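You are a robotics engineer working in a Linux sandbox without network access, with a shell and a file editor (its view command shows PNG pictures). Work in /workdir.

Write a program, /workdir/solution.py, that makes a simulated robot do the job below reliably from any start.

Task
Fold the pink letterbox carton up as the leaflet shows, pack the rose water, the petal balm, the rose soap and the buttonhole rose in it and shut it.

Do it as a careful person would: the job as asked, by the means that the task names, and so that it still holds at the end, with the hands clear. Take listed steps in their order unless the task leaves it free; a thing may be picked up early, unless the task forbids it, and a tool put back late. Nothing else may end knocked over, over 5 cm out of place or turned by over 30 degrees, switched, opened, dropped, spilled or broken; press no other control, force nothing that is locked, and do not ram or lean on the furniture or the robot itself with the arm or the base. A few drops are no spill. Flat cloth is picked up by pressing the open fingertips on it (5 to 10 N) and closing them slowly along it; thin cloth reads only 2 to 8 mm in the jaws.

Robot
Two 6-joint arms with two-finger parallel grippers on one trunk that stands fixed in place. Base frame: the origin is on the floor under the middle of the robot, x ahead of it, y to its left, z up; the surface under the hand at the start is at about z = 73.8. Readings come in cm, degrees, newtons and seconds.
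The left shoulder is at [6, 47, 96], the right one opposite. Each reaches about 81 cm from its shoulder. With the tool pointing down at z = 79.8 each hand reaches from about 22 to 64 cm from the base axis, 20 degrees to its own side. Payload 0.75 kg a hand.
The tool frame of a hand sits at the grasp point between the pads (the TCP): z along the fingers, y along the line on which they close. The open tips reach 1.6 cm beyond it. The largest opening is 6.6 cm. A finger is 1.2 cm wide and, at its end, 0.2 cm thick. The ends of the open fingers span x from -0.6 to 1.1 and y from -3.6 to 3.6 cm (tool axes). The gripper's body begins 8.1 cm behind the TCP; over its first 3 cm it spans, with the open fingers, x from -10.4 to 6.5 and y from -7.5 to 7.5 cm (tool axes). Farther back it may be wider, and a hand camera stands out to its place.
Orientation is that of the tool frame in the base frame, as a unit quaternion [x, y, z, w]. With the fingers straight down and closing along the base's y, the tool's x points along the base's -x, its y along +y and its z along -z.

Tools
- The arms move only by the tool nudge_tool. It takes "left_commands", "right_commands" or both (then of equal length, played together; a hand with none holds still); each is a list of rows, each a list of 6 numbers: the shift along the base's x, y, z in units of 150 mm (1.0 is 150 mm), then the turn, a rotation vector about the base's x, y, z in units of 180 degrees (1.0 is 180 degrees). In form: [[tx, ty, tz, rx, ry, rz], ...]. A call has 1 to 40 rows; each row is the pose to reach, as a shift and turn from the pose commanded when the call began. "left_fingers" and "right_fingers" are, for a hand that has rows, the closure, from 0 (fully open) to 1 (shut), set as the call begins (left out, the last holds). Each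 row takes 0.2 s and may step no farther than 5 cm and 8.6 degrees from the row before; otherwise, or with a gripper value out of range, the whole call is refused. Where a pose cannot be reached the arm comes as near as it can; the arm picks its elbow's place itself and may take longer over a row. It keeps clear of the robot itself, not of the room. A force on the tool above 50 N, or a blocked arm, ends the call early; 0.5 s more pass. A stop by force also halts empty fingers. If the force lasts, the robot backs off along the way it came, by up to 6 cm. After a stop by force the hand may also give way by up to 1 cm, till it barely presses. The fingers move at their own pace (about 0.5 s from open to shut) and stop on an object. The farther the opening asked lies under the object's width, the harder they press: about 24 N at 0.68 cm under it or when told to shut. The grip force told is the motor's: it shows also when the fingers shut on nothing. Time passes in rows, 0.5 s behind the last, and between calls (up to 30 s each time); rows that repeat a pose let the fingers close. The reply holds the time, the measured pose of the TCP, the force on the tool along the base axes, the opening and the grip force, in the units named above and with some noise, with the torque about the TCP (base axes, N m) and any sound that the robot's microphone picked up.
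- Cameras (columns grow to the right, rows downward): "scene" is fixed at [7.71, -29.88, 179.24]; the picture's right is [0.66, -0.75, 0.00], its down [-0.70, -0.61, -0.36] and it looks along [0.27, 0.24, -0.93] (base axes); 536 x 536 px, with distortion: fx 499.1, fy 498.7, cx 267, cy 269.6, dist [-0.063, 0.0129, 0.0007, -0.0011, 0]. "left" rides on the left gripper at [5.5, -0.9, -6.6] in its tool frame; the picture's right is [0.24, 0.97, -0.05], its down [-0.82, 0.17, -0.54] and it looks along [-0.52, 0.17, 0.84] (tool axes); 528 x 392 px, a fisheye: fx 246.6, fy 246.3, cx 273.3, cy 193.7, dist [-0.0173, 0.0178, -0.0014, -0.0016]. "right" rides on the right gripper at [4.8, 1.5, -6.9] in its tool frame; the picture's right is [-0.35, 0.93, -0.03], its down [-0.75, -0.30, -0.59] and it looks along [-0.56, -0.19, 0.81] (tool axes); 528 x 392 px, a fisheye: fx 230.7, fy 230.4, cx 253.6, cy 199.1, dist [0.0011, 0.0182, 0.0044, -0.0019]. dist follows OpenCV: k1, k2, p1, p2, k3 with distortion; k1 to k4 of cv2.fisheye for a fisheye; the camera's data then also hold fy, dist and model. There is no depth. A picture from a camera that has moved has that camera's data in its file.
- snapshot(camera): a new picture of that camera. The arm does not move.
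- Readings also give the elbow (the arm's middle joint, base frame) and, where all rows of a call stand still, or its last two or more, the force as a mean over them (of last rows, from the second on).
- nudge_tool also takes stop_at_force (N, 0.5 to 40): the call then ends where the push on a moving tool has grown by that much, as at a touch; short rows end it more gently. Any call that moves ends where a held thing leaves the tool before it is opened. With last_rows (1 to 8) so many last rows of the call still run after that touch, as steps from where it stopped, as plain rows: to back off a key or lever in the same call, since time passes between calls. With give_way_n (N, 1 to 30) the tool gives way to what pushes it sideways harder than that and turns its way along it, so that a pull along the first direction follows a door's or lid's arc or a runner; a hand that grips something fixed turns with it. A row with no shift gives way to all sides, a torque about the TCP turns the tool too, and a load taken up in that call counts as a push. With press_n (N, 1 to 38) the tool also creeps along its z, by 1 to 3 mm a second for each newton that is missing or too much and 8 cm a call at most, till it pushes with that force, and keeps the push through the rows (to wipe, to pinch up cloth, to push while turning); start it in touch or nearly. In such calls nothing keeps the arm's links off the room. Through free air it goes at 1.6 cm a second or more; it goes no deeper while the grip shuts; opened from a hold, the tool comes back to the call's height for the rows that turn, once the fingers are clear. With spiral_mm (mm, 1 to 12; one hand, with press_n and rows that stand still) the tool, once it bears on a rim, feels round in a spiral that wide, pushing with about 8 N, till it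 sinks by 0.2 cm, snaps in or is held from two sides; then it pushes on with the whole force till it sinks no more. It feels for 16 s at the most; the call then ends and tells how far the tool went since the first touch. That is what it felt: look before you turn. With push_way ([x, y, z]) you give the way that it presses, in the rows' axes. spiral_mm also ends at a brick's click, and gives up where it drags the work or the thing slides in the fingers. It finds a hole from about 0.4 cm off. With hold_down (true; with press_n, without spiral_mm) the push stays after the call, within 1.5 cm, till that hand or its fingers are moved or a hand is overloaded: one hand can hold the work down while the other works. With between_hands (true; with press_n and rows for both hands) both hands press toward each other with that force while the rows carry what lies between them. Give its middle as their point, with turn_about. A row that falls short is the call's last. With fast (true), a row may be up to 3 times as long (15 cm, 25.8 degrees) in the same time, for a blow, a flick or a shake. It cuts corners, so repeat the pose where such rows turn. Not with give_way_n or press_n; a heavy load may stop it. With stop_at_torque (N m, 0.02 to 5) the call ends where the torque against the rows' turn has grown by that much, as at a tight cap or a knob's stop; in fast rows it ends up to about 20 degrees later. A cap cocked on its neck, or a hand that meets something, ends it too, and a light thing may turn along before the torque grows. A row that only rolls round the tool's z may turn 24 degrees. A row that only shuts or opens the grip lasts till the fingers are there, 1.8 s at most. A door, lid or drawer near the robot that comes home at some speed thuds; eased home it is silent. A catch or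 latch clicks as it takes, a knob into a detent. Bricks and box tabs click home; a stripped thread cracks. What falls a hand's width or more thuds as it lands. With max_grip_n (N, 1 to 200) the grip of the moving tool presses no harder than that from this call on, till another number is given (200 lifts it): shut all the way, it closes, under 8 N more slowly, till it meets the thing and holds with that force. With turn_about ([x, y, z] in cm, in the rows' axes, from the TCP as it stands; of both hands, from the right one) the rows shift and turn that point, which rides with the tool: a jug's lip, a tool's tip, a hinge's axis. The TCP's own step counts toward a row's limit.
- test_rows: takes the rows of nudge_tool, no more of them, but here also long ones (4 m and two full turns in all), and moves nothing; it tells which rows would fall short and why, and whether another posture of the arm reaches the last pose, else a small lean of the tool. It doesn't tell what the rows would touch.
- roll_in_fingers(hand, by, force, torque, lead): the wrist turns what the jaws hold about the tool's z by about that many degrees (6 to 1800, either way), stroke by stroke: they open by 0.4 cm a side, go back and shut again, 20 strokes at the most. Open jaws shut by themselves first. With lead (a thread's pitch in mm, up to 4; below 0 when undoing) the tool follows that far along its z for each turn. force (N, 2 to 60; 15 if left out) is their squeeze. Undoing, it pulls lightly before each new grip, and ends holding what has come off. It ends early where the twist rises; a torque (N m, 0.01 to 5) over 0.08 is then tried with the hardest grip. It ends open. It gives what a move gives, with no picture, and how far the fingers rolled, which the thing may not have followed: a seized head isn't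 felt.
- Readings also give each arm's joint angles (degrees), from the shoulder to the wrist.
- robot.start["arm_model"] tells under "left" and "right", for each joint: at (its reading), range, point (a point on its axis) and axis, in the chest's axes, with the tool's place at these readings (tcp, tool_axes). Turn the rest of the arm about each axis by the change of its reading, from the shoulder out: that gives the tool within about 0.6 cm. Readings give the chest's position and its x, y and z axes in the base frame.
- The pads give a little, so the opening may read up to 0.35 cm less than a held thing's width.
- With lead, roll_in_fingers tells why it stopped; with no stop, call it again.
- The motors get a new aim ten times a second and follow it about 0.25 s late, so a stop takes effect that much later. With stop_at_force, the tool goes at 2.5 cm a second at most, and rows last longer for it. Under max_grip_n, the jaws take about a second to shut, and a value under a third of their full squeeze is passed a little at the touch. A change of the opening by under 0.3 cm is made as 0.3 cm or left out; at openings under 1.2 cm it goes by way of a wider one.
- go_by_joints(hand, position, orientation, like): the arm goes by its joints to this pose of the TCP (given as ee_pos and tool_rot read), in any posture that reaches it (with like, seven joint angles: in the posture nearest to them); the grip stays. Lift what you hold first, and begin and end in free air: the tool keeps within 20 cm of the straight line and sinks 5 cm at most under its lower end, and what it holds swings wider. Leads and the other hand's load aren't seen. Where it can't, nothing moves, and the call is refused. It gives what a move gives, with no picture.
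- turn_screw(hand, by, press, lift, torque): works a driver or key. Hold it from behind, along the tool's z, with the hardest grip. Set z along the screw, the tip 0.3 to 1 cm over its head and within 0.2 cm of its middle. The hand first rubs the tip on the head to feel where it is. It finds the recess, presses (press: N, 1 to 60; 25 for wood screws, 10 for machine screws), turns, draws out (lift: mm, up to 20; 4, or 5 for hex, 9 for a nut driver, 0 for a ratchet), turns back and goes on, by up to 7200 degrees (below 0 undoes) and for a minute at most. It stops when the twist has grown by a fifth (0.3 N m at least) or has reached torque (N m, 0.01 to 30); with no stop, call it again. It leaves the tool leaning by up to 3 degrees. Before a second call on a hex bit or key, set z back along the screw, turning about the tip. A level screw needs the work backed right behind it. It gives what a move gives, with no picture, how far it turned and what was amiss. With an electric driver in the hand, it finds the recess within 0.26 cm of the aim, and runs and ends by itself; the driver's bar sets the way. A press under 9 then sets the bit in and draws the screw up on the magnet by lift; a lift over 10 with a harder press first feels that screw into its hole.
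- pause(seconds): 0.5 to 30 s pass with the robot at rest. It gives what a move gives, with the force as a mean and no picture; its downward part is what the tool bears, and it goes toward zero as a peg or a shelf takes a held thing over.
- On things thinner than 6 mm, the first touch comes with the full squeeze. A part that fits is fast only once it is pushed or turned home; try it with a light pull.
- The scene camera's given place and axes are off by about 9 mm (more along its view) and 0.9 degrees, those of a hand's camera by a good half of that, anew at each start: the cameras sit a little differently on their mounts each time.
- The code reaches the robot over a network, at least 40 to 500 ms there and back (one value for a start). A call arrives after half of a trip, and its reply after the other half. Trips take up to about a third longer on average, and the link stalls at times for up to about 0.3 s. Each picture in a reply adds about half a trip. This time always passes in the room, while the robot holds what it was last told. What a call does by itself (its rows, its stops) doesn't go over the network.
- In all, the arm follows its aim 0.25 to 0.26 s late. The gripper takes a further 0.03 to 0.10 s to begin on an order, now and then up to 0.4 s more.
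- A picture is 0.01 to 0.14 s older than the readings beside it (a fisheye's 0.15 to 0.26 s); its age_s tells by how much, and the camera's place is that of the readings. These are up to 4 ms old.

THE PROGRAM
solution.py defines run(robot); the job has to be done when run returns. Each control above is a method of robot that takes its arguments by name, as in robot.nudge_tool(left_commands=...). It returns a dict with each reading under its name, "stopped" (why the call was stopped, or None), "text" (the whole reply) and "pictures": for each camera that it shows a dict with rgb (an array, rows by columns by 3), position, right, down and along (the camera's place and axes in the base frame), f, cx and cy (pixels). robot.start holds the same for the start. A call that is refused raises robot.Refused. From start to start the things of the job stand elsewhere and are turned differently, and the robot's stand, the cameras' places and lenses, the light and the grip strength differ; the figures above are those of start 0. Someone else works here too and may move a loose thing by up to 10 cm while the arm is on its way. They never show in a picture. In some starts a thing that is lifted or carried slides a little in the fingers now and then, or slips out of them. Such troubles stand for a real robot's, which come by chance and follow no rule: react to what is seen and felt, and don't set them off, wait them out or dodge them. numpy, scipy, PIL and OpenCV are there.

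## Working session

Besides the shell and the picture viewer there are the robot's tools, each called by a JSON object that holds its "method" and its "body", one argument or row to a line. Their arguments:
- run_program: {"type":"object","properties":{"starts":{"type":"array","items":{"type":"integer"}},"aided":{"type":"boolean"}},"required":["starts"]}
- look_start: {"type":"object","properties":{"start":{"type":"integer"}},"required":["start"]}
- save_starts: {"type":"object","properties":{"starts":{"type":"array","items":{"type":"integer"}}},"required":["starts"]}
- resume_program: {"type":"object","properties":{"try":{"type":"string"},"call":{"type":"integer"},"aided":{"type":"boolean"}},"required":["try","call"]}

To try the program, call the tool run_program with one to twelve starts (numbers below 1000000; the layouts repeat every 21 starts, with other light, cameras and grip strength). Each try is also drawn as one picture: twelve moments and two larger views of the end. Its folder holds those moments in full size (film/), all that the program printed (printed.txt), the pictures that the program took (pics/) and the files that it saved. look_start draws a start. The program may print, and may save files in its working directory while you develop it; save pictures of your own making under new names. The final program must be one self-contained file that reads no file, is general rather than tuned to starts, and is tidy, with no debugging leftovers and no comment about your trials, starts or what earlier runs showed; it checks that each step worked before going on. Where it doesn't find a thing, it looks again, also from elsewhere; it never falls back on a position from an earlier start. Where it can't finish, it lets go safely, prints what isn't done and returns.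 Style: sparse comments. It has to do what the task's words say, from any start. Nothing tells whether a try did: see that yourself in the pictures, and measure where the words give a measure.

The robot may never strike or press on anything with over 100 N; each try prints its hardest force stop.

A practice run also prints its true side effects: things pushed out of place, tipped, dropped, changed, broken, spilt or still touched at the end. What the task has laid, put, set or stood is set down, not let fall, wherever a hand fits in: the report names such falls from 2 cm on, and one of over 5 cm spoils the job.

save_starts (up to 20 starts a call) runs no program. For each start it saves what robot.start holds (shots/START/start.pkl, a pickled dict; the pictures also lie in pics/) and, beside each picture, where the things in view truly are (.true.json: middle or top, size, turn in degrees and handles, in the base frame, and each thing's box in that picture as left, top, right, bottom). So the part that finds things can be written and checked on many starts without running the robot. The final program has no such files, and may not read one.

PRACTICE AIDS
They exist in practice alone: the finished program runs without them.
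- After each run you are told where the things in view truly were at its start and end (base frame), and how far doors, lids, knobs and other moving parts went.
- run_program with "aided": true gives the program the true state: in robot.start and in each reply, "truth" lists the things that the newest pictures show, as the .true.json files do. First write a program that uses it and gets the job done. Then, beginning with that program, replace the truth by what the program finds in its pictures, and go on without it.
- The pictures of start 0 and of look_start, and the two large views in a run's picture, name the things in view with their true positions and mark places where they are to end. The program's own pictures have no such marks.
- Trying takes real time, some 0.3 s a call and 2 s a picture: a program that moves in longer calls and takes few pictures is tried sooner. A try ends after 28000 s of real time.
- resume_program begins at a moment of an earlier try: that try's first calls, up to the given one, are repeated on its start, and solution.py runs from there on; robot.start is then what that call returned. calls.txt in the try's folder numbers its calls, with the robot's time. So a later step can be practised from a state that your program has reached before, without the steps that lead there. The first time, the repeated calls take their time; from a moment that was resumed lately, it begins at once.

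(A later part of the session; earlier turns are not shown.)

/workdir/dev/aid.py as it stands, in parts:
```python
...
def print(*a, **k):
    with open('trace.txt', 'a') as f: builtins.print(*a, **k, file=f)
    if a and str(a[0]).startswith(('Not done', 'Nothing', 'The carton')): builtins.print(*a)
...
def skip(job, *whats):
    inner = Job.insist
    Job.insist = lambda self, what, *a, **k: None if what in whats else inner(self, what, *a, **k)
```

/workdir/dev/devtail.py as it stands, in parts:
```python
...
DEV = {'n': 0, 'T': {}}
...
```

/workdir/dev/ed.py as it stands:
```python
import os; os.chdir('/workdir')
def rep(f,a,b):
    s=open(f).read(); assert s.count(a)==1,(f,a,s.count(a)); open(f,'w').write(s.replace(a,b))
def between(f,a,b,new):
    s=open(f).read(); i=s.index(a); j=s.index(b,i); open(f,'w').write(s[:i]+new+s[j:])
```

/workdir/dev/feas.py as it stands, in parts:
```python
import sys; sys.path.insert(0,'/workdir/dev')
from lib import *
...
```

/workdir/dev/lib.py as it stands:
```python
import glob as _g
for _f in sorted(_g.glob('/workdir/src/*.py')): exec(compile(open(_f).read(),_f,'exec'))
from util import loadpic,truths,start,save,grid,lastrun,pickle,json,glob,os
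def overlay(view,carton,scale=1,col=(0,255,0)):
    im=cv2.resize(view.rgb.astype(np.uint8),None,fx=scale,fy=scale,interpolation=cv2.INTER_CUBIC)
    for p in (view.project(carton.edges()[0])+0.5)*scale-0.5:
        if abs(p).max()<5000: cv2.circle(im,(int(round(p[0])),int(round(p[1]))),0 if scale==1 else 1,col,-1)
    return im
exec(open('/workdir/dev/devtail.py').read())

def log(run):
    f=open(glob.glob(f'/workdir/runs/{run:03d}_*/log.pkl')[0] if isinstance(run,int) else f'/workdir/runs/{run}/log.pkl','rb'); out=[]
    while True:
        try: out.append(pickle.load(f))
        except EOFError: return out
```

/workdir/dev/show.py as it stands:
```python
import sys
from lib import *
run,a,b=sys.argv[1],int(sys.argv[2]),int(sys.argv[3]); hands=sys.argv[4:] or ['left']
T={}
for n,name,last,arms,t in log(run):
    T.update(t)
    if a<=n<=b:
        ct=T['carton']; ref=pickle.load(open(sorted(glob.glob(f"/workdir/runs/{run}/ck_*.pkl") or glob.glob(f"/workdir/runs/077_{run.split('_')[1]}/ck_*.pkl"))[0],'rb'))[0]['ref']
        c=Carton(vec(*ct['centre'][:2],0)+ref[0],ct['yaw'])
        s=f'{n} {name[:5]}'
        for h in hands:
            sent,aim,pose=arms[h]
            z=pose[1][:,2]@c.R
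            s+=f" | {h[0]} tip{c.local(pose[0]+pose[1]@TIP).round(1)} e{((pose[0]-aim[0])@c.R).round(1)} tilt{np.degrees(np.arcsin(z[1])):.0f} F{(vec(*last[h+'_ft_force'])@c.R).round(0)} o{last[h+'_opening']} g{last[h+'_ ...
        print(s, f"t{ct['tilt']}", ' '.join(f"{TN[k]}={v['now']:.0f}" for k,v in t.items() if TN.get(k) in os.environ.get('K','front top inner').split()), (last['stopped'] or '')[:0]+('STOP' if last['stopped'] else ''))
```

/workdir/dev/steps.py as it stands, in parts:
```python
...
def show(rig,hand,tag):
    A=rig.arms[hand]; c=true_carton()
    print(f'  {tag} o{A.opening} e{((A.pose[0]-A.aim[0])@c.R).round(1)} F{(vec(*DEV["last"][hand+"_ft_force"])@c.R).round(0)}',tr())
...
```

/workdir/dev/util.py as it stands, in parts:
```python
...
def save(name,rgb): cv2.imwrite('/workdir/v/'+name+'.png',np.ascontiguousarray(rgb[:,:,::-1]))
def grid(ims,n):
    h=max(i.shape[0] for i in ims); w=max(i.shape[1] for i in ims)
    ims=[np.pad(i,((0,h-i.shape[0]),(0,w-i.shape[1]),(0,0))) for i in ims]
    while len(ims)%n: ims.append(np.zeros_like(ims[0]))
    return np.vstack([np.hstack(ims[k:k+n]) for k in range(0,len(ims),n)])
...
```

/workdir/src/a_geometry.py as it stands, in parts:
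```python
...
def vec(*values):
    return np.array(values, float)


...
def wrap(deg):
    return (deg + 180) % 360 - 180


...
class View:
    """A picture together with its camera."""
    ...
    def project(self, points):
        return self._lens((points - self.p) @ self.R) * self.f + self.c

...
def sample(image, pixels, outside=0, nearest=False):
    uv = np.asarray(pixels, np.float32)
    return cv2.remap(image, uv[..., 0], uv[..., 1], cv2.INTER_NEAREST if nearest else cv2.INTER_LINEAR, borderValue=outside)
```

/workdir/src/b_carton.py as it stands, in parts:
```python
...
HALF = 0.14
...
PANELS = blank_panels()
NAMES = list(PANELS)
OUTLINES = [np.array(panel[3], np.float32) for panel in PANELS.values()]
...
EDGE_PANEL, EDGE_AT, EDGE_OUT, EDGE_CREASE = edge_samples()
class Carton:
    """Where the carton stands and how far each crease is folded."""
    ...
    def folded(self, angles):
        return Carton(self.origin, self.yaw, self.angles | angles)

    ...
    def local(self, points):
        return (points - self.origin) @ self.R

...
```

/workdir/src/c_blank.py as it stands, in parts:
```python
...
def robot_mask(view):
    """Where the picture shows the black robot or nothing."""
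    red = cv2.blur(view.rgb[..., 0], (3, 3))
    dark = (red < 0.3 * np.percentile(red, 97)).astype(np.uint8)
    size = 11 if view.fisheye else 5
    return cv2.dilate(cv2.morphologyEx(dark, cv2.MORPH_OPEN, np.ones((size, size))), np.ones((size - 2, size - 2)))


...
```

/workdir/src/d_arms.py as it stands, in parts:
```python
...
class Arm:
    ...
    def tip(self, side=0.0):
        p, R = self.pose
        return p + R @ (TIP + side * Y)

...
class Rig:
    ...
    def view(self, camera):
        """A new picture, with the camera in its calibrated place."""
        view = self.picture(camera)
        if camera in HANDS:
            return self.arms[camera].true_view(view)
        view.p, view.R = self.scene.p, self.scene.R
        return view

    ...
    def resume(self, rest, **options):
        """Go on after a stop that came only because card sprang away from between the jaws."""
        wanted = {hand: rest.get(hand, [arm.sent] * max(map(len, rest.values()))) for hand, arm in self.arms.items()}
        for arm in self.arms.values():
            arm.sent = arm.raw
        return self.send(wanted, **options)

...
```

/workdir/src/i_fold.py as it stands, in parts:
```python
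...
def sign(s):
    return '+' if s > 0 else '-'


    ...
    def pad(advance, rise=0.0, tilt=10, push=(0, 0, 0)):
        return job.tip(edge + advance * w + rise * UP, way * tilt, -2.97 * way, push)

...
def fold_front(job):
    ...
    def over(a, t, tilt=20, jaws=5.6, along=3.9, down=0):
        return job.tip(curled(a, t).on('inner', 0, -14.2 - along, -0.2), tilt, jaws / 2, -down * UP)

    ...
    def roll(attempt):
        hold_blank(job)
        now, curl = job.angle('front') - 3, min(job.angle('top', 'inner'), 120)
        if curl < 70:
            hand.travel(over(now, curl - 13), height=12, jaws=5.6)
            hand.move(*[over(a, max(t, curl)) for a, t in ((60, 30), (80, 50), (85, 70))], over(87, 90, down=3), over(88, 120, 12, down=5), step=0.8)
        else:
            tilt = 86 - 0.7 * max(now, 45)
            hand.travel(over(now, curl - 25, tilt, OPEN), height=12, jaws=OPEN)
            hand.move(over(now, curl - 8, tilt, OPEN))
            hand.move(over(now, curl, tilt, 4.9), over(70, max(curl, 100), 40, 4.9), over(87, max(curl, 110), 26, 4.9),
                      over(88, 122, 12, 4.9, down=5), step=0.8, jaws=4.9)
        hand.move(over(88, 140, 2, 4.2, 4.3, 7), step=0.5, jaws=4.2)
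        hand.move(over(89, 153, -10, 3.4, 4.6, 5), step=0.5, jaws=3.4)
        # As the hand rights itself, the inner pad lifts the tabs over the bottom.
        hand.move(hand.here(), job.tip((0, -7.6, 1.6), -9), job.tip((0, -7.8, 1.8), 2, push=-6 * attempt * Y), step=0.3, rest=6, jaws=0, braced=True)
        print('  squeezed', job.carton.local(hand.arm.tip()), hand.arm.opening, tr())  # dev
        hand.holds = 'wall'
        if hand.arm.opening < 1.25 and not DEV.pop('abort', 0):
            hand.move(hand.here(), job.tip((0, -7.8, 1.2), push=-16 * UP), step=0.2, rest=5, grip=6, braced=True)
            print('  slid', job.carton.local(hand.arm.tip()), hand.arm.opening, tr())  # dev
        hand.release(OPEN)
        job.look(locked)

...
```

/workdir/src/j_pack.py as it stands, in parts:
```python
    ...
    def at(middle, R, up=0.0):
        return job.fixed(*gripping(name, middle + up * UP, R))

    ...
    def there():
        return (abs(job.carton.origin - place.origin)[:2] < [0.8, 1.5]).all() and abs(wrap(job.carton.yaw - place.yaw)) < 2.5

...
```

```bash
cd /workdir
python3 - <<'E'
import sys; sys.path.insert(0,'/workdir/dev')
from ed import *
f='src/i_fold.py'
rep(f," and not DEV.pop('abort', 0)","")
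rep(f,"over(89, 153, -10, 3.4, 4.6, 5)","over(89, 153, -8, 3.4, 4.6, 5)")
rep(f,"job.tip((0, -7.6, 1.6), -9), job.tip((0, -7.8, 1.8), 2,","job.tip((0, -7.6, 1.6), -7), job.tip((0, -7.8, 1.8), 1 + attempt,")
E
sed -n 90,170p src/a_geometry.py; cat src/c_blank.py src/e_calibrate.py src/g_grips.py
```

```text
    return np.linalg.norm(p - 19.97 * R[:, 2] - shoulder(hand))


def joints(hand, p, R):
    w = p - 19.97 * R[:, 2] - shoulder(hand)
    a, b, d = 30.585, 30.0, np.clip(np.linalg.norm(w), 1, 60.58)
    crank = np.arctan2(5.955, 30)
    waist = heading(w)
    lift = np.degrees(np.arctan2(np.hypot(w[0], w[1]), w[2]) - np.arccos((a * a + d * d - b * b) / (2 * a * d)) - crank)
    bend = np.degrees(np.pi - np.arccos((a * a + b * b - d * d) / (2 * a * b)) + crank)
    M = (rot(UP, waist) @ rot(Y, lift + bend)).T @ R
    return vec(waist, lift, bend, heading(M[:, 2]), np.degrees(np.arccos(np.clip(M[2, 2], -1, 1))), heading([-M[2, 0], M[2, 1]]))


def arm_chain(hand, q):
    """Elbow, wrist, TCP and tool axes at the joint angles q."""
    upper = rot(UP, q[0]) @ rot(Y, q[1])
    fore = upper @ rot(Y, q[2])
    R = fore @ rot(UP, q[3]) @ rot(Y, q[4]) @ rot(UP, q[5])
    elbow = shoulder(hand) + upper @ vec(5.955, 0, 30)
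    wrist = elbow + 30 * fore[:, 2]
    return elbow, wrist, wrist + 19.97 * R[:, 2], R


# ---------------------------------------------------------------- cameras

class View:
    """A picture together with its camera."""

    def __init__(self, picture):
        self.rgb = np.asarray(picture['rgb'], np.float32)
        self.p = vec(*picture['position'])
        self.R = Rotation.from_matrix(np.column_stack([picture[k] for k in ('right', 'down', 'along')])).as_matrix()
        self.f = vec(picture['f'], picture.get('fy', picture['f']))
        self.c = vec(picture['cx'], picture['cy'])
        self.fisheye = picture.get('model') == 'fisheye'
        self.dist = np.r_[picture.get('dist', []), np.zeros(5)]

    def moved(self, shift, rotvec, about):
        other = View.__new__(View)
        other.__dict__.update(self.__dict__)
        R = turn(rotvec)
        other.p, other.R = R @ (self.p - about) + about + shift, R @ self.R
        return other

    def _lens(self, c):
        d = self.dist
        if self.fisheye:
            r = np.hypot(c[..., 0], c[..., 1]) + 1e-9
            t = np.minimum(np.arctan2(r, c[..., 2]), 1.6)
            return c[..., :2] * (t * (1 + t ** 2 * (d[0] + t ** 2 * (d[1] + t ** 2 * (d[2] + t ** 2 * d[3])))) / r)[..., None]
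        depth = np.maximum(c[..., 2], 1e-3)
        a, b = c[..., 0] / depth, c[..., 1] / depth
        r2 = np.minimum(a * a + b * b, 2.0)
        k = 1 + r2 * (d[0] + r2 * (d[1] + r2 * d[4]))
        return np.stack([a * k + 2 * d[2] * a * b + d[3] * (r2 + 2 * a * a), b * k + d[2] * (r2 + 2 * b * b) + 2 * d[3] * a * b], -1)

    def project(self, points):
        return self._lens((points - self.p) @ self.R) * self.f + self.c

    def rays(self, pixels):
        goal = (np.asarray(pixels, float) - self.c) / self.f
        m = goal.copy()
        for _ in range(8):
            r = np.linalg.norm(m, axis=-1, keepdims=True) + 1e-9
            c = np.concatenate([m * np.sin(r) / r, np.cos(r)] if self.fisheye else [m, np.ones_like(r)], -1)
            m = m + goal - self._lens(c)
        return (c / np.linalg.norm(c, axis=-1, keepdims=True)) @ self.R.T

    def on_level(self, pixels, z):
        d = self.rays(pixels)
        return self.p + d * ((z - self.p[2]) / np.minimum(d[..., 2:], -1e-3))


def sample(image, pixels, outside=0, nearest=False):
    uv = np.asarray(pixels, np.float32)
    return cv2.remap(image, uv[..., 0], uv[..., 1], cv2.INTER_NEAREST if nearest else cv2.INTER_LINEAR, borderValue=outside)


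# ---------------------------------------------------------------- finding the flat blank

def robot_mask(view):
    """Where the picture shows the black robot or nothing."""
    red = cv2.blur(view.rgb[..., 0], (3, 3))
    dark = (red < 0.3 * np.percentile(red, 97)).astype(np.uint8)
    size = 11 if view.fisheye else 5
    return cv2.dilate(cv2.morphologyEx(dark, cv2.MORPH_OPEN, np.ones((size, size))), np.ones((size - 2, size - 2)))


def find_blank(view, table):
    """Coarse pose of the blank, by matching its outline with a top view of the table."""
    xs, ys = np.arange(-10, 100, 0.5), np.arange(-85, 85, 0.5)
    ground = np.stack([*np.meshgrid(xs, ys), np.full((len(ys), len(xs)), table)], -1)
    pixels = view.project(ground)
    top = np.log(sample(cv2.GaussianBlur(view.rgb, (0, 0), 1), pixels) + 12)
    seen = cv2.erode(1 - sample(robot_mask(view), pixels, 1, True), np.ones((7, 7)))
    tone = cv2.GaussianBlur(top @ np.float32([1, -2, 1.6]), (0, 0), 1)
    slope = np.dstack([cv2.Sobel(tone, cv2.CV_32F, 1, 0), cv2.Sobel(tone, cv2.CV_32F, 0, 1)])
    slope *= (seen / np.maximum(np.linalg.norm(slope, axis=2), 0.6))[..., None]
    best = (-1, None)
    for yaw in range(0, 360, 2):
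        R = rot(UP, yaw)
        cell = np.round(2 * EDGE_AT[~EDGE_CREASE] @ R.T).astype(int) + 72
        pattern = np.zeros((145, 145, 2), np.float32)
        np.add.at(pattern, (cell[:, 1], cell[:, 0]), -(EDGE_OUT[~EDGE_CREASE] @ R.T)[:, :2])
        _, score, _, (i, j) = cv2.minMaxLoc(cv2.matchTemplate(slope, pattern, cv2.TM_CCORR) / len(cell))
        if score > best[0]:
            best = (score, Carton((xs[i + 72], ys[j + 72], table), yaw))
    return best


def fit_camera(view, carton, about, start=np.zeros(6), spans=(30, 30, 20, 12, 8, 5, 3, 3)):
    """Shift and turn of the camera that lay the flat blank's outline on the picture, its information and its support."""
    tone = cv2.GaussianBlur(view.rgb @ np.float32([0.3, 0, 0.7]), (0, 0), 0.7)
    mask = robot_mask(view)
    P, N, _ = (a[~EDGE_CREASE] for a in carton.edges())
    prior = np.diag(np.repeat([1.5, 4.0], 3) ** -2.0)
    x = start.copy()
    for span in spans:
        cam = view.moved(x[:3], x[3:], about)
        Q = P + UP * HALF * np.where(((cam.p - P) * N).sum(1) > 0, -1, 1)[:, None]
        uv = cam.project(Q)
        n = (cam.project(Q + 0.05 * np.cross(UP, N)) - uv)[:, ::-1] * [1, -1]
        n /= np.linalg.norm(n, axis=1, keepdims=True) + 1e-9
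        n *= np.sign(((cam.project(Q + 0.05 * N) - uv) * n).sum(1))[:, None]
        s = np.arange(-span - 1, span + 1.01, 0.5)
        line = uv[:, None] + s[:, None] * n[:, None]
        profile, hidden = sample(tone, line), sample(mask, line, 1, True) > 0
        drop = (profile[:, :-4] - profile[:, 4:]) * ~(hidden[:, :-4] | hidden[:, 4:])
        k = (drop * np.exp(-0.5 * (s[2:-2] / span) ** 2)).argmax(1).clip(1, len(s) - 6)
        a, b, c = (drop[np.arange(len(k)), k + j] for j in (-1, 0, 1))
        found = uv + n * (s[k + 2] + 0.5 * np.clip(0.5 * (a - c) / np.minimum(a - 2 * b + c, -1e-3), -1, 1))[:, None]
        ok = b > 0.07 * np.percentile(tone, 97)

        def miss(x):
            return ((view.moved(x[:3], x[3:], about).project(Q[ok]) - found[ok]) * n[ok]).sum(1)

        for _ in range(3):
            r = miss(x)
            J = np.stack([(miss(x + 1e-3 * e) - r) / 1e-3 for e in np.eye(6)], 1)
            w = 1 / (max(0.6, span / 5) ** 2 + r * r)
            information = J.T @ (J * w[:, None]) + prior
            x = x - np.linalg.solve(information, J.T @ (w * r) + prior @ x)
    visible = ~hidden[:, len(s) // 2]
    return x, information, (abs(miss(x)) < 1.5).sum() / max(visible.sum(), 100)


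# ---------------------------------------------------------------- calibration

def hand_axes(hand, p, z, roll=0):
    """Tool axes with the fingers along z; at roll 0 the hand camera is on the shoulder's side."""
    return frame(z, rot(UP, roll) @ ((shoulder(hand) - p) * [1, 1, 0]))


def parked(hand):
    return vec(30, 45 * SIDE[hand], 106), DOWN


def survey_poses(hand, carton):
    middle = carton.at(0, 6, 0)
    middle[1] = SIDE[hand] * min(SIDE[hand] * middle[1], 6)
    for ahead, aside, height, out, across, roll in (
            (-2, 10, 22, 10, 0, 0), (-8, 10, 13, -10, 20, 60), (2, 8, 12, 15, 25, 110), (-6, -4, 12, 38, 5, 70),
            (4, 0, 13, 40, -15, 10), (-8, -2, 11, 30, -25, -50), (0, 6, 12, 25, -20, -110), (2, 16, 13, -5, -15, -70),
            (-8, 6, 10, 20, 15, -40), (-4, 12, 9, 5, -25, 30)):
        p = middle + vec(ahead, aside * SIDE[hand], height)
        p[0] = max(p[0], 32)
        way = unit((p - shoulder(hand)) * [1, 1, 0])
        choices = [hand_axes(hand, p, rot(way, across * SIDE[hand]) @ lean(way, out - less), roll * SIDE[hand]) for less in range(0, 50, 5)]
        R = next((R for R in choices if joints(hand, p, R)[4] > 22), choices[-1])
        yield p - way * max(0, stretch(hand, p, R) - 57), R


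def solve_calibration(rig, blank, sights):
    """Fit both arms' offsets, their cameras' mounts and the blank's place to the camera poses seen against the blank."""
    def apply(x):
        for k, arm in enumerate(rig.arms.values()):
            arm.offsets, arm.shift, arm.mount = np.split(x[4 + 15 * k:19 + 15 * k], [6, 9])
        return Carton(blank.origin + x[:3], blank.yaw + x[3])

    def misses(x):
        carton, rows = apply(x), []
        for hand, q, tool_p, tool_R, weight in sights:
            arm = rig.arms[hand]
            _, _, p, R = arm_chain(hand, q + arm.offsets)
            shift = p + arm.shift + R @ arm.mount[:3] - carton.at(*tool_p)
            rows.append(weight @ np.r_[shift, turn_of(R @ turn(arm.mount[3:]) @ (carton.R @ tool_R).T)])
        return np.r_[np.concatenate(rows), x / spread]

    spread = np.r_[[5] * 4, ([0.5, 0.5, 0.5, 3, 3, 3] + [0.4] * 3 + [0.7] * 3 + [0.5] * 3) * 2]
    fit = least_squares(misses, np.zeros(34), loss='soft_l1')
    DEV['calfit'] = fit.x, np.linalg.norm(fit.fun[:-34].reshape(-1, 6), axis=1)  # dev
    return apply(fit.x)


def calibrate(rig):
    """Find the blank and calibrate the arms and all three cameras against it."""
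    for hand in HANDS:
        rig.go(hand, parked(hand))
    scene = rig.picture('scene')
    score, blank = find_blank(scene, 74.2)
    if score < 0.25:
        raise Failed('the flat carton is not to be seen')
    x, _, _ = fit_camera(scene, blank, blank.origin, spans=(8, 8, 5, 3, 3))
    scene = scene.moved(x[:3], x[3:], blank.origin)
    sights, carton = [], blank
    for hand, arm in rig.arms.items():
        for k, pose in enumerate(survey_poses(hand, blank)):
            if rig.move({hand: arm.route(pose, 0)[1:]}, step=4):
                rig.go(hand, pose)
            view = rig.picture(hand)
            guess = arm.true_view(view)
            R = guess.R @ view.R.T
            start = np.r_[guess.p - R @ (view.p - arm.raw[0]) - arm.raw[0], turn_of(R)]
            x, information, support = fit_camera(view, carton, arm.raw[0], start)
            for nudge in np.r_[np.eye(6)[:2], -np.eye(6)[:2]] * 2.5:
                if support < 0.7:
                    x, information, support = max((x, information, support), fit_camera(view, carton, arm.raw[0], start + nudge),
                                                  key=lambda fit: fit[2])
            DEV.setdefault('cal', []).append((hand, view, arm.raw, arm.sent, arm.going.copy(), x, support, arm.opening))  # dev
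            if support > 0.6:
                weight = np.linalg.cholesky(np.linalg.inv(np.linalg.inv(information) + np.diag(np.repeat([0.06, 0.15], 3) ** 2))).T
                sights.append((hand, arm.q, carton.local(arm.raw[0] + x[:3]), carton.R.T @ turn(x[3:]) @ arm.raw[1], weight))
            if sights and k in (0, 2, 5, 9):
                carton = solve_calibration(rig, blank, sights)
        if rig.move({hand: arm.route(parked(hand), 0)}, step=4):
            rig.go(hand, parked(hand))
    rig.scene = scene.moved(carton.origin - blank.origin, UP * (carton.yaw - blank.yaw), blank.origin)
    return carton


# ---------------------------------------------------------------- planning how the gifts are taken and laid

# name: length, width, height, grip force
GIFTS = {'rose water': (7.2, 3.2, 2.6, 12), 'rose soap': (5.6, 3.6, 2.2, 10), 'petal balm': (5.0, 5.0, 2.4, 12),
         'buttonhole rose': (11.6, 0.8, 4.0, 6)}
WATER, SOAP, BALM, ROSE = GIFTS


def arrangements():
    """Ways to lay the gifts out in the carton: for each its X, Y and the direction of its length."""
    for y in (1, -1):
        for x in (1, -1):
            yield {WATER: (5.4 * x, 0.2 - 2.0 * y, 90), SOAP: (-5.2 * x, 0.2 - 2.6 * y, 90), BALM: (0.2 * x, 0.2 - 2.0 * y, 0),
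                   ROSE: (-0.6 * x, 0.2 + 3.8 * y, 90 - 90 * x)}


def gripper_points(opening):
    """Points on the outside of the fingers, the gripper's body and its camera, in the tool frame."""
    fingers = [(0.27 + x * (0.5 + 0.12 * up), y * (opening / 2 + 0.2 + 0.36 * up), 1.6 - up)
               for up in (0, 2, 4, 5, 6, 8) for x in (-1, 1) for y in (-1, 1)]
    return np.array(fingers + [(0, 7.5, -8.1), (0, -7.5, -8.1), (-10.4, 0, -9), (7.5, 2.5, -6), (7.5, -2.5, -6)])


def strain(hand, p, R):
    """How far a pose lies beyond what the arm does with ease."""
    q = joints(hand, p, R)
    body = p + gripper_points(6)[-5:] @ R.T
    platform = np.minimum(20.5 - body[:, 0], 87 - body[:, 2]).max()
    return (max(0, stretch(hand, p, R) - 57.5) + max(0, 19 - stretch(hand, p, R)) + max(0, platform)
            + 0.2 * (max(0, 18 - q[4]) + max(0, q[4] - 120) + max(0, abs(q[5]) - 165)))


def gripping(name, middle, R):
    """Pose of the tool that holds a gift whose middle is over this point of the surface."""
    height, beyond = (1.9, 1.1) if name == ROSE else (1.3, 0.65 - 0.9 * abs(R[2, 1]))
    return tip_at(middle + height * UP + beyond * R[:, 2], R)[:2]


def plan_grip(name, lying, goal, carton):
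    """The cheapest way to take a gift from one (middle, direction) to another: cost, hand and the tool axes at both."""
    outside, best = gripper_points(GIFTS[name][1] + 1), (np.inf,)

    def effort(hand, middle, R):
        p = gripping(name, middle, R)[0]
        x, y, z = carton.local(np.vstack([p + outside @ R.T, middle])).T
        beyond = np.maximum(abs(x) - 9.6, abs(y - 0.2) - 7.1)
        rubs = max(0, np.minimum(6 - z, beyond).max()) * (beyond[-1] < 0)
        return 100 * (rubs + strain(hand, p + 4.5 * UP, R)) + abs(joints(hand, p, R)[5]) / 30

    for hand in HANDS:
        for pitch, roll in [(p, r) for r in (0, 10, -10, 20, -20, 30, -30) for p in sorted(range(-48, 49, 8), key=abs)]:
            held = rot(X, roll) @ rot(Y, pitch) @ DOWN
            cost = abs(pitch) + (1.5 if name == ROSE else 4) * abs(roll)
            if cost >= best[0] or max(np.linalg.norm((p - shoulder(hand))[:2]) for p in (lying[0], goal[0])) > 76:
                continue
            for flip in (0, 180):
                lay = rot(UP, goal[1] + flip) @ held
                takes = [rot(UP, lying[1] + flip + a) @ held for a in range(0, 360, {BALM: 20, ROSE: 360}.get(name, 180))]
                efforts = [effort(hand, lying[0], R) for R in takes]
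                total = cost + min(efforts) + effort(hand, goal[0], lay)
                if total < best[0]:
                    best = (total, hand, takes[np.argmin(efforts)], lay)
    return best
```

```bash
cd /workdir/dev && cat >> lib.py <<'E'
def looks(run,kind=None):
    f=open(f'/workdir/runs/{run}/looks.pkl','rb'); out=[]
    while True:
        try: d=pickle.load(f)
        except EOFError: return out
        if d['kind']=='gifts': d['views']=prev['views']; d['carton']=prev['truth'] or prev['found']
        prev=d
        if kind in (None,d['kind']): out.append(d)
def mkview(d):
    v=View.__new__(View); v.__dict__.update(d); v.rgb=v.rgb.astype(np.float32); return v
def crop(view,carton,im,half=98,scale=2):
    u,v=(view.project(carton.at(0,5,0))*scale).astype(int); h=half*scale
    im=np.pad(im,((h,h),(h,h),(0,0))); return im[v:v+2*h,u:u+2*h]
E
cat > vl.py <<'E'
import sys
from lib import *
L=looks(sys.argv[1],'track'); rows=[]
for d in L:
    if str(d['n']) in sys.argv[2:]:
        c=Carton(*d['truth']); V=[mkview(v) for v in d['views']]
        ims=[crop(V[0],c,cv2.resize(V[0].rgb.astype(np.uint8),None,fx=2,fy=2,interpolation=cv2.INTER_CUBIC))]+[overlay(v,c) for v in V[1:]]
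        rows.append(np.hstack(ims))
save('l',np.vstack(rows))
E
python3 vl.py 077_start0 121 133 165 185; ls -la ../runs/07[4-9]*/looks.pkl | awk '{print $5, $9}' | tr '\n' ' '; df -h /workdir | tail -1
```

```text
17008184 ../runs/074_start0/looks.pkl 12640466 ../runs/074_start8/looks.pkl 15994125 ../runs/075_start0/looks.pkl 32846363 ../runs/075_start1/looks.pkl 81063892 ../runs/075_start11/looks.pkl 37059267 ../runs/075_start13/looks.pkl 32846321 ../runs/075_start4/looks.pkl 15371337 ../runs/075_start6/looks.pkl 75132465 ../runs/077_start0/looks.pkl 34953156 ../runs/077_start1/looks.pkl 68425109 ../runs/077_start11/looks.pkl 30739979 ../runs/077_start13/looks.pkl 34953167 ../runs/077_start4/looks.pkl 15371381 ../runs/077_start6/looks.pkl 16853092 ../runs/078_start1/looks.pkl 8426515 ../runs/079_start1/looks.pkl /dev/vda        252G  3.2G   78G   4% /
```

View /workdir/v/l.png

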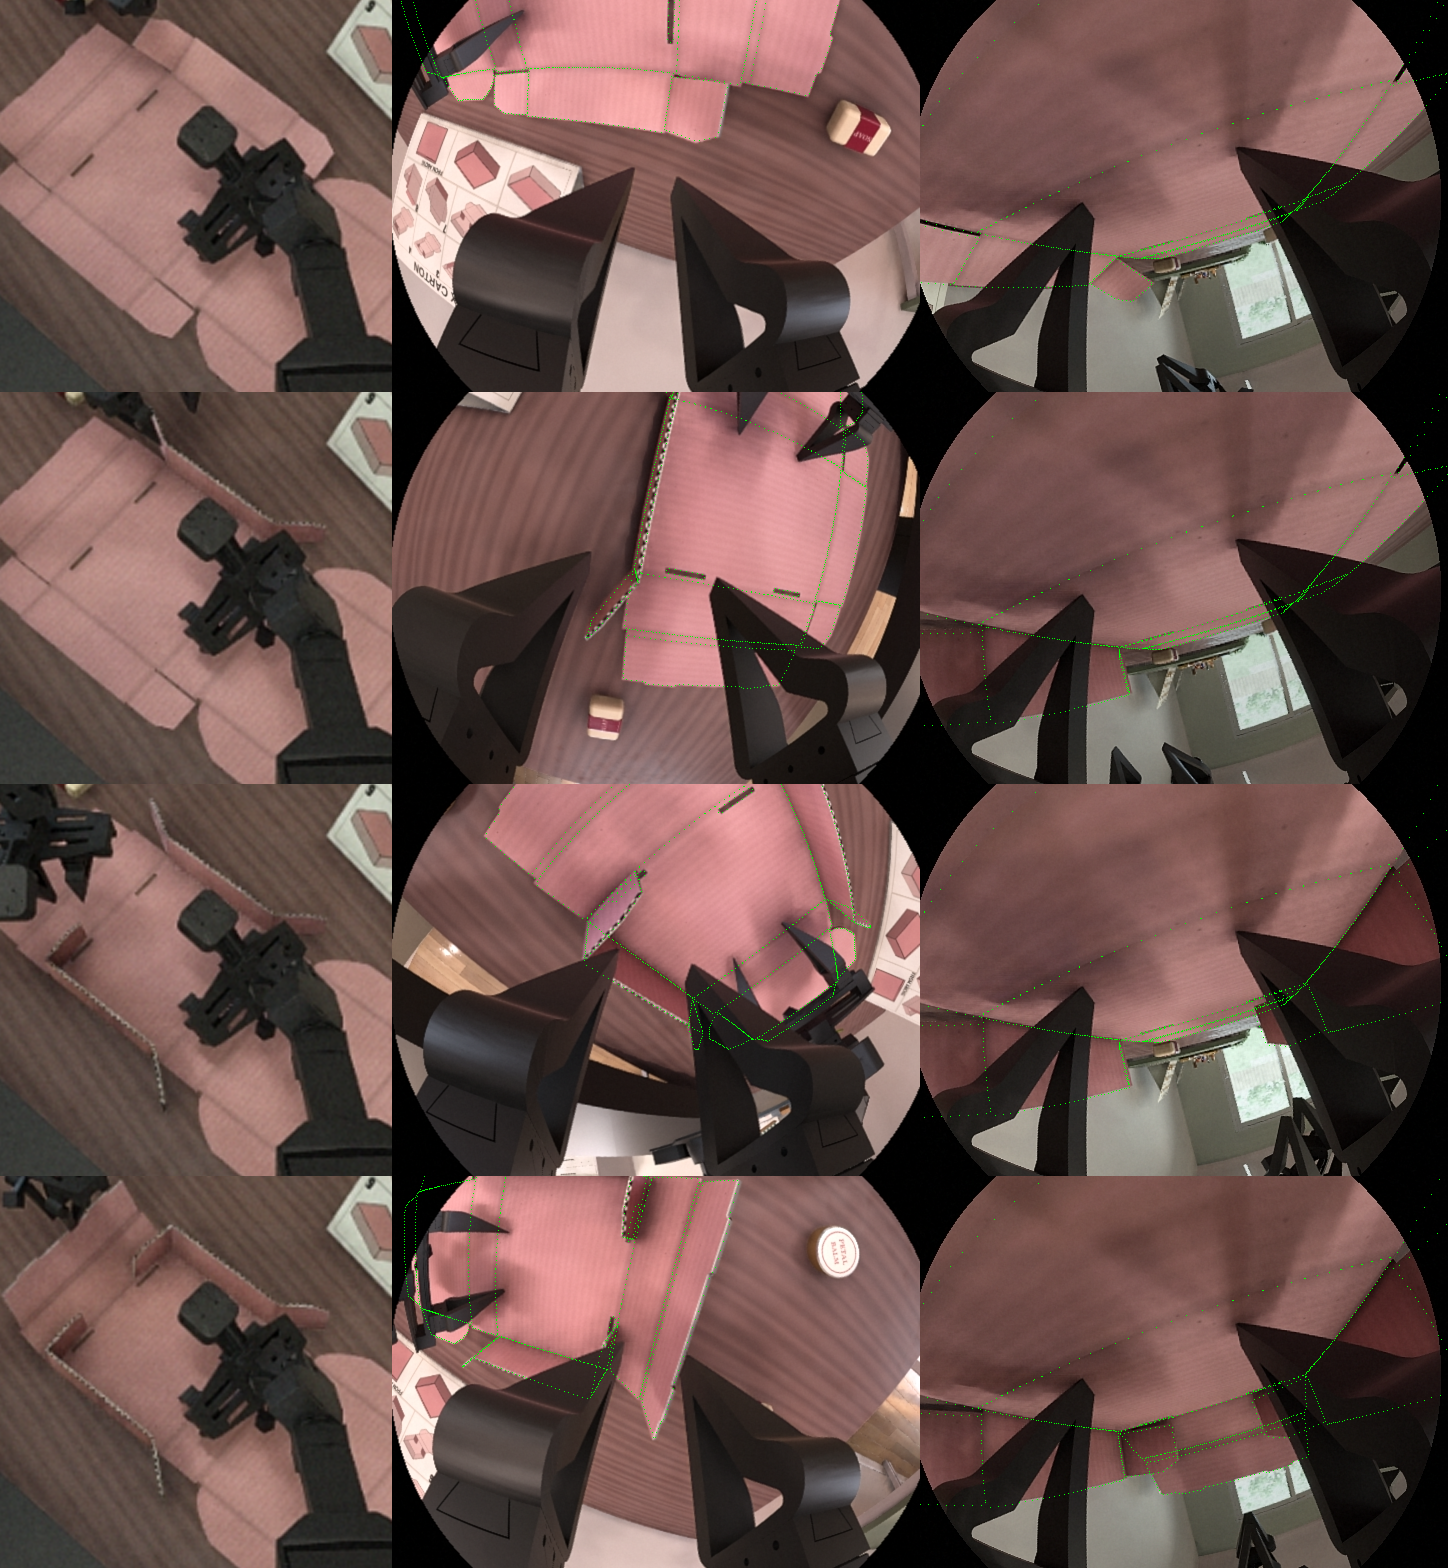

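```bash
cd /workdir/dev && python3 vl.py 077_start11 182 229 256 274 283 295 360 367 376 385 && python3 -c "
import cv2,numpy as np
a=cv2.imread('/workdir/v/l.png'); h=a.shape[0]//2
cv2.imwrite('/workdir/v/l.png',cv2.resize(np.hstack([a[:h],a[h:]]),None,fx=.62,fy=.62,interpolation=cv2.INTER_AREA))"
```

```text
(no output)
```

View /workdir/v/l.png

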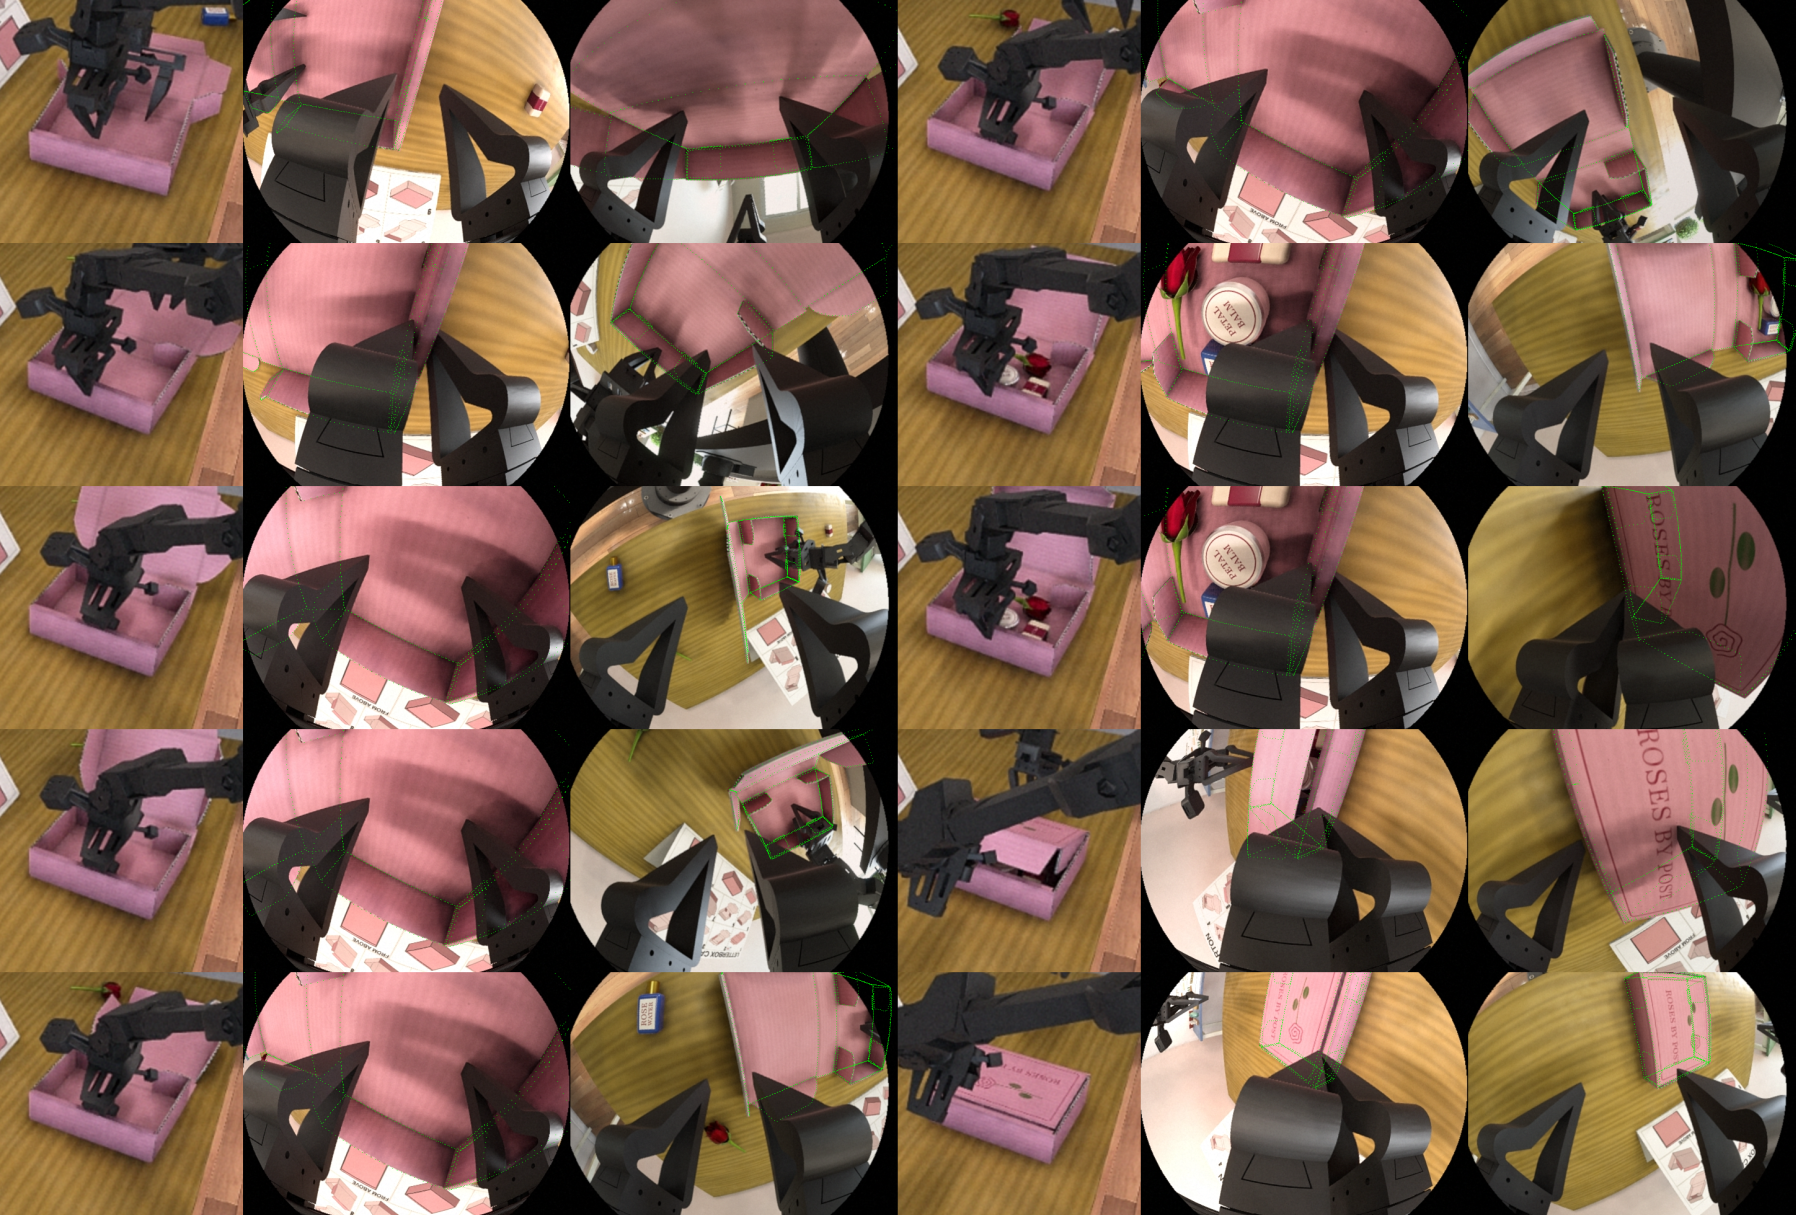

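```bash
cd /workdir && cat > src/f_track.py <<'E'
# ---------------------------------------------------------------- following the carton as it is folded

def panel_map():
    """Which panel covers each square millimetre of the blank."""
    image = np.full((560, 330), -1, np.int32)
    for k, outline in enumerate(OUTLINES):
        cv2.fillPoly(image, [np.round(10 * outline + [165, 210]).astype(np.int32)], k)
    return image


PANEL_MAP = panel_map()


class Sight:
    """The edges in a picture, as fields of doubled directions: a fine and a coarse one."""

    def __init__(self, view):
        self.view = view
        tone = cv2.GaussianBlur(np.log(view.rgb + 20), (0, 0), 0.8) @ np.float32([[0.33, 2, 0], [0.33, -2, -2], [0.33, 0, 2]])
        a, b = cv2.Sobel(tone, -1, 1, 0), cv2.Sobel(tone, -1, 0, 1)
        clear = 1 - robot_mask(view).astype(np.float32)
        field = np.dstack([(b * b - a * a).sum(2), -2 * (a * b).sum(2)])
        field *= (clear / (cv2.GaussianBlur((a * a + b * b).sum(2), (0, 0), 2) + 0.05))[..., None]
        self.fields = [np.dstack([size * (cv2.GaussianBlur(field, (0, 0), size) - cv2.GaussianBlur(field, (0, 0), 3 * size + 2)), clear])
                       for size in ((1.6, 4) if view.fisheye else (1, 1.6))]

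    def edges(self, carton):
        """The carton's edges that the camera should see: their places, and what the fields count for there."""
        eye = self.view.p
        P, out, normal = carton.edges()
        front = np.sign(((eye - P) * normal).sum(1))[:, None]
        cut = ~EDGE_CREASE & (((eye - P) * out).sum(1) > 0)
        k = np.r_[np.arange(len(P)), np.flatnonzero(cut)]
        P = np.vstack([P + HALF * front * normal, (P - HALF * front * normal)[cut]])
        t, R = (np.float32(part) for part in zip(*carton.poses.values()))
        start, rays = np.float32((eye - t)[:, None] @ R), np.float32(P - eye) @ R
        reach = -start[..., 2] / (rays[..., 2] + 1e-9)
        met = sample(PANEL_MAP, 10 * (start[..., :2] + reach[..., None] * rays[..., :2]) + np.float32([165, 210]), -1, True)
        hidden = (met == np.arange(len(t))[:, None]) & (met != EDGE_PANEL[k]) & (reach > 0) & (reach < 1 - 0.2 / np.linalg.norm(P - eye, axis=1))
        k, P = k[~hidden.any(0)], P[~hidden.any(0)]
        u, v = (self.view.project(P + 0.05 * np.cross(normal, out)[k]) - self.view.project(P)).T
        length = np.hypot(u, v) + 1e-9
        weight = np.minimum(1, 2.5 * length) * np.where(EDGE_CREASE[k], 0.2, np.where(cut[k], 0.7, 1))
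        return P, np.column_stack([(u * u - v * v) / length ** 2, 2 * u * v / length ** 2, -0.2 * ~EDGE_CREASE[k]]) * weight[:, None]

    def support(self, carton, coarse=0):
        P, weights = self.edges(carton)
        return (sample(self.fields[coarse], self.view.project(P)[None]) * weights).sum() if len(P) else 0.0

    def search(self, carton, reach):
        """The place within that reach where the carton fits the picture best."""
        steps = np.arange(-reach, reach + 0.1, 0.5)
        shifts = np.stack(np.meshgrid(steps, steps, 0), -1).reshape(-1, 1, 3)
        best = (-np.inf, carton)
        for twist in 1.5 * np.arange(-2 * reach, 2 * reach + 1):
            P, weights = (part[::3] for part in self.edges(Carton(carton.origin, carton.yaw + twist, carton.angles)))
            scores = (sample(self.fields[1], self.view.project(P + shifts)) * weights).sum((1, 2))
            if scores.max() > best[0]:
                best = scores.max(), Carton(carton.origin + shifts[scores.argmax(), 0], carton.yaw + twist, carton.angles)
        return best[1]


def track(views, before, expected, moved):
    """The carton as the pictures show it. It may have moved that far, and some creases are expected at new angles."""
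    sights = [Sight(view) for view in views]
    old, new = (vec(*c.origin[:2], c.yaw, *c.angles.values()) for c in (before, before.folded(expected)))
    worked = np.array([False] * 3 + [name in expected for name in NAMES[1:]])
    axis = dict(zip(['x', 'y', 'yaw', *NAMES[1:]], np.eye(len(old))))

    def shape(x):
        return Carton((*x[:2], before.origin[2]), x[2], dict(zip(NAMES[1:], x[3:])))

    def score(x, coarse=1):
        odd = np.where(worked, 0.05 * np.minimum(abs(x - new), abs(x - old) + 15), 0.4 * abs(x - old)).sum()
        carton = shape(x)
        return sum(sight.support(carton, coarse) for sight in sights) - odd

    def ways(name):
        """Steps that turn a panel with, and without, those that hang on it."""
        children = [axis[child] for child in NAMES[1:] if PANELS[child][0] == name and PANELS[child][2] == PANELS[name][2]]
        return [axis[name] * {'back': 1.5, 'lid': 1.5, 'front': 2.5}.get(name, 4)] + [4 * (axis[name] - child) for child in children]

    def climb(x, steps, coarse):
        best = score(x, coarse)
        for step in steps:
            for way in (step, -step):
                while (value := score(x + way, coarse)) > best:
                    x, best = x + way, value
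        return x

    place = [0.25 * axis['x'], 0.25 * axis['y'], 0.8 * axis['yaw']]
    bends = [step for name in NAMES if name in expected for step in ways(name)]
    starts = []
    for x in (new, old)[:1 + bool(expected)]:
        found = sights[0].search(shape(x), moved)
        x = max((climb(x, place, 1), climb(np.r_[found.origin[:2], found.yaw, x[3:]], place, 1)), key=score)
        for name in filter(expected.__contains__, NAMES):
            step, ends = ways(name)[0].sum(), (before.angles[name], expected[name])
            x = max([x] + [x + axis[name] * (a - x @ axis[name]) for a in np.arange(min(ends) - 12, max(ends) + 25, step)], key=score)
        starts.append(climb(x, 2 * (bends + place), 1))
    steps = [step / 2 for step in place + [step for name in NAMES[1:] for step in ways(name)]]
    return shape(climb(max(starts, key=score), steps + [step / 4 for step in place + bends + place], 0))


E
cat > dev/evt.py <<'E'
import sys,time
from lib import *
from multiprocessing import Pool
cv2.setNumThreads(1)
def one(a):
    run,d=a
    t=Carton(*d['truth']); V=[mkview(v) for v in d['views']]; prior=Carton(*d['prior']); exp=dict(d['expected'])
    if 'stand' in d['what']: exp={k:(91 if 'side' in k else -30 if 'front' in k else -38) for k in exp}
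    t0=time.time(); c=track(V,prior,exp,12 if 'slide' in d['what'] else 2); dt=time.time()-t0
    e=t.local(c.origin)[:2]; S=[Sight(v) for v in V]
    bad=''.join(f' {n}={c.angles[n]:.0f}/{t.angles[n]:.0f}' for n in d['fresh'] if abs(c.angles[n]-t.angles[n])>(4 if n in exp else 8) and n not in('top','inner'))
    cu=[x.angles['top']+x.angles['inner'] for x in (c,t)]
    if abs(cu[0]-cu[1])>5: bad+=f' curl={cu[0]:.0f}/{cu[1]:.0f}'
    dy=wrap(c.yaw-t.yaw)
    return (bool(bad) or np.linalg.norm(e)>.3 or abs(dy)>1.2),f"{run} {d['n']} {d['what'][:12]} {e.round(2)} {dy:.1f}{bad} s={[round(s.support(c)) for s in S]}/{[round(s.support(t)) for s in S]}",[*e,dy,dt]
if __name__=='__main__':
    runs=sorted({p.split('/')[-2] for a in sys.argv[1].split(',') for p in glob.glob(f'/workdir/runs/{a}/looks.pkl')}); pat=sys.argv[2] if len(sys.argv)>2 else '.'
    E=[]
    with Pool(2) as p:
        for run in runs:
            J=[(run,dict(d,what=d['what'] or '')) for d in looks(run,'track') if d['truth'] and re.search(pat,f"{d['n']} {d['what']}")]
            for flag,s,e in p.imap(one,J):
                E.append(e)
                if flag or len(sys.argv)>3: print(s)
    E=np.array(E); print(len(E),'rms',np.sqrt((E**2).mean(0)),'median',np.median(abs(E),0))
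E
cd dev && export OMP_NUM_THREADS=1 OPENBLAS_NUM_THREADS=1 && time python3 evt.py 077_start0,077_start11
```

```text
077_start0 157 stand a side [ 0.01 -0.01] -0.1 front ear+=-25/-31 s=[94, 142, 50]/[91, 134, 40]
077_start0 196 lock the fro [-0.06 -0.14] -0.2 front ear-=99/90 front ear+=96/90 curl=196/179 s=[80, 73, 50]/[81, 45, 46]
077_start0 415  [0.1  0.13] 0.2 flap=66/87 s=[43, 92, 47]/[23, 45, 33]
077_start11 182 lock the fro [-0.04 -0.2 ] -0.3 front ear-=100/90 curl=187/179 s=[83, 52, 78]/[57, 27, 73]
077_start11 188 lock the fro [ 0.   -0.19] -0.4 front ear-=103/90 curl=188/179 s=[84, 74, 81]/[56, 62, 73]
077_start11 195 make room [ 0.06 -0.35] 0.0 curl=187/179 s=[55, 57, 115]/[41, 35, 94]
077_start11 210 make room [ 0.12 -0.31] 0.2 curl=187/179 s=[50, 52, 117]/[41, 34, 94]
077_start11 302  [-0.02 -0.36] -0.2 curl=187/179 s=[39, 48, 137]/[30, 34, 114]
077_start11 305 pack [ 0.03 -0.19] 0.0 curl=189/179 s=[37, 45, 134]/[30, 34, 115]
077_start11 348 pack [ 0.06 -0.18] -0.2 curl=189/179 s=[41, 47, 113]/[32, 33, 101]
077_start11 360 lift the lid [-0.1   0.07] -0.2 lid=9/19 s=[41, 36, 123]/[37, 44, 98]
077_start11 367 push the bac [ 0.05 -0.15] -0.1 lid=23/32 back=46/40 s=[54, 38, 12]/[48, 40, -2]
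077_start11 385  [-0.01  0.03] -0.3 flap=68/88 s=[22, 65, 96]/[32, 39, 71]
64 rms [0.07 0.12 0.24 1.55] median [0.04 0.06 0.18 1.1 ]
real	0m43.476s
user	1m22.236s
sys	0m3.006s
```

```bash
cd /workdir/dev && cat > vz.py <<'E'
import sys
from lib import *
ims=[]
for a in sys.argv[1:]:
    run,n,k=a.split(':'); d=[d for d in looks(run,'track') if d['n']==int(n)][0]; v=mkview(d['views'][int(k)]); c=Carton(*(d['truth'] if not os.environ.get('F') else d['found']))
    s=1.5 if v.fisheye else 3
    im=cv2.resize((255*(v.rgb/255)**.7).astype(np.uint8),None,fx=s,fy=s,interpolation=cv2.INTER_CUBIC)
    for p in (v.project(Sight(v).edges(c)[0])+.5)*s-.5:
        if abs(p).max()<5000: cv2.circle(im,(int(round(p[0])),int(round(p[1]))),1,(0,255,0),-1)
    ims.append(im[:,100:688] if v.fisheye else crop(v,c,im,98,3))
save('l',grid(ims,min(3,len(ims))))
E
python3 vz.py 077_start11:182:0 077_start11:182:1 077_start11:182:2 077_start11:360:2 077_start11:367:2 077_start11:302:2
```

```text
(no output)
```

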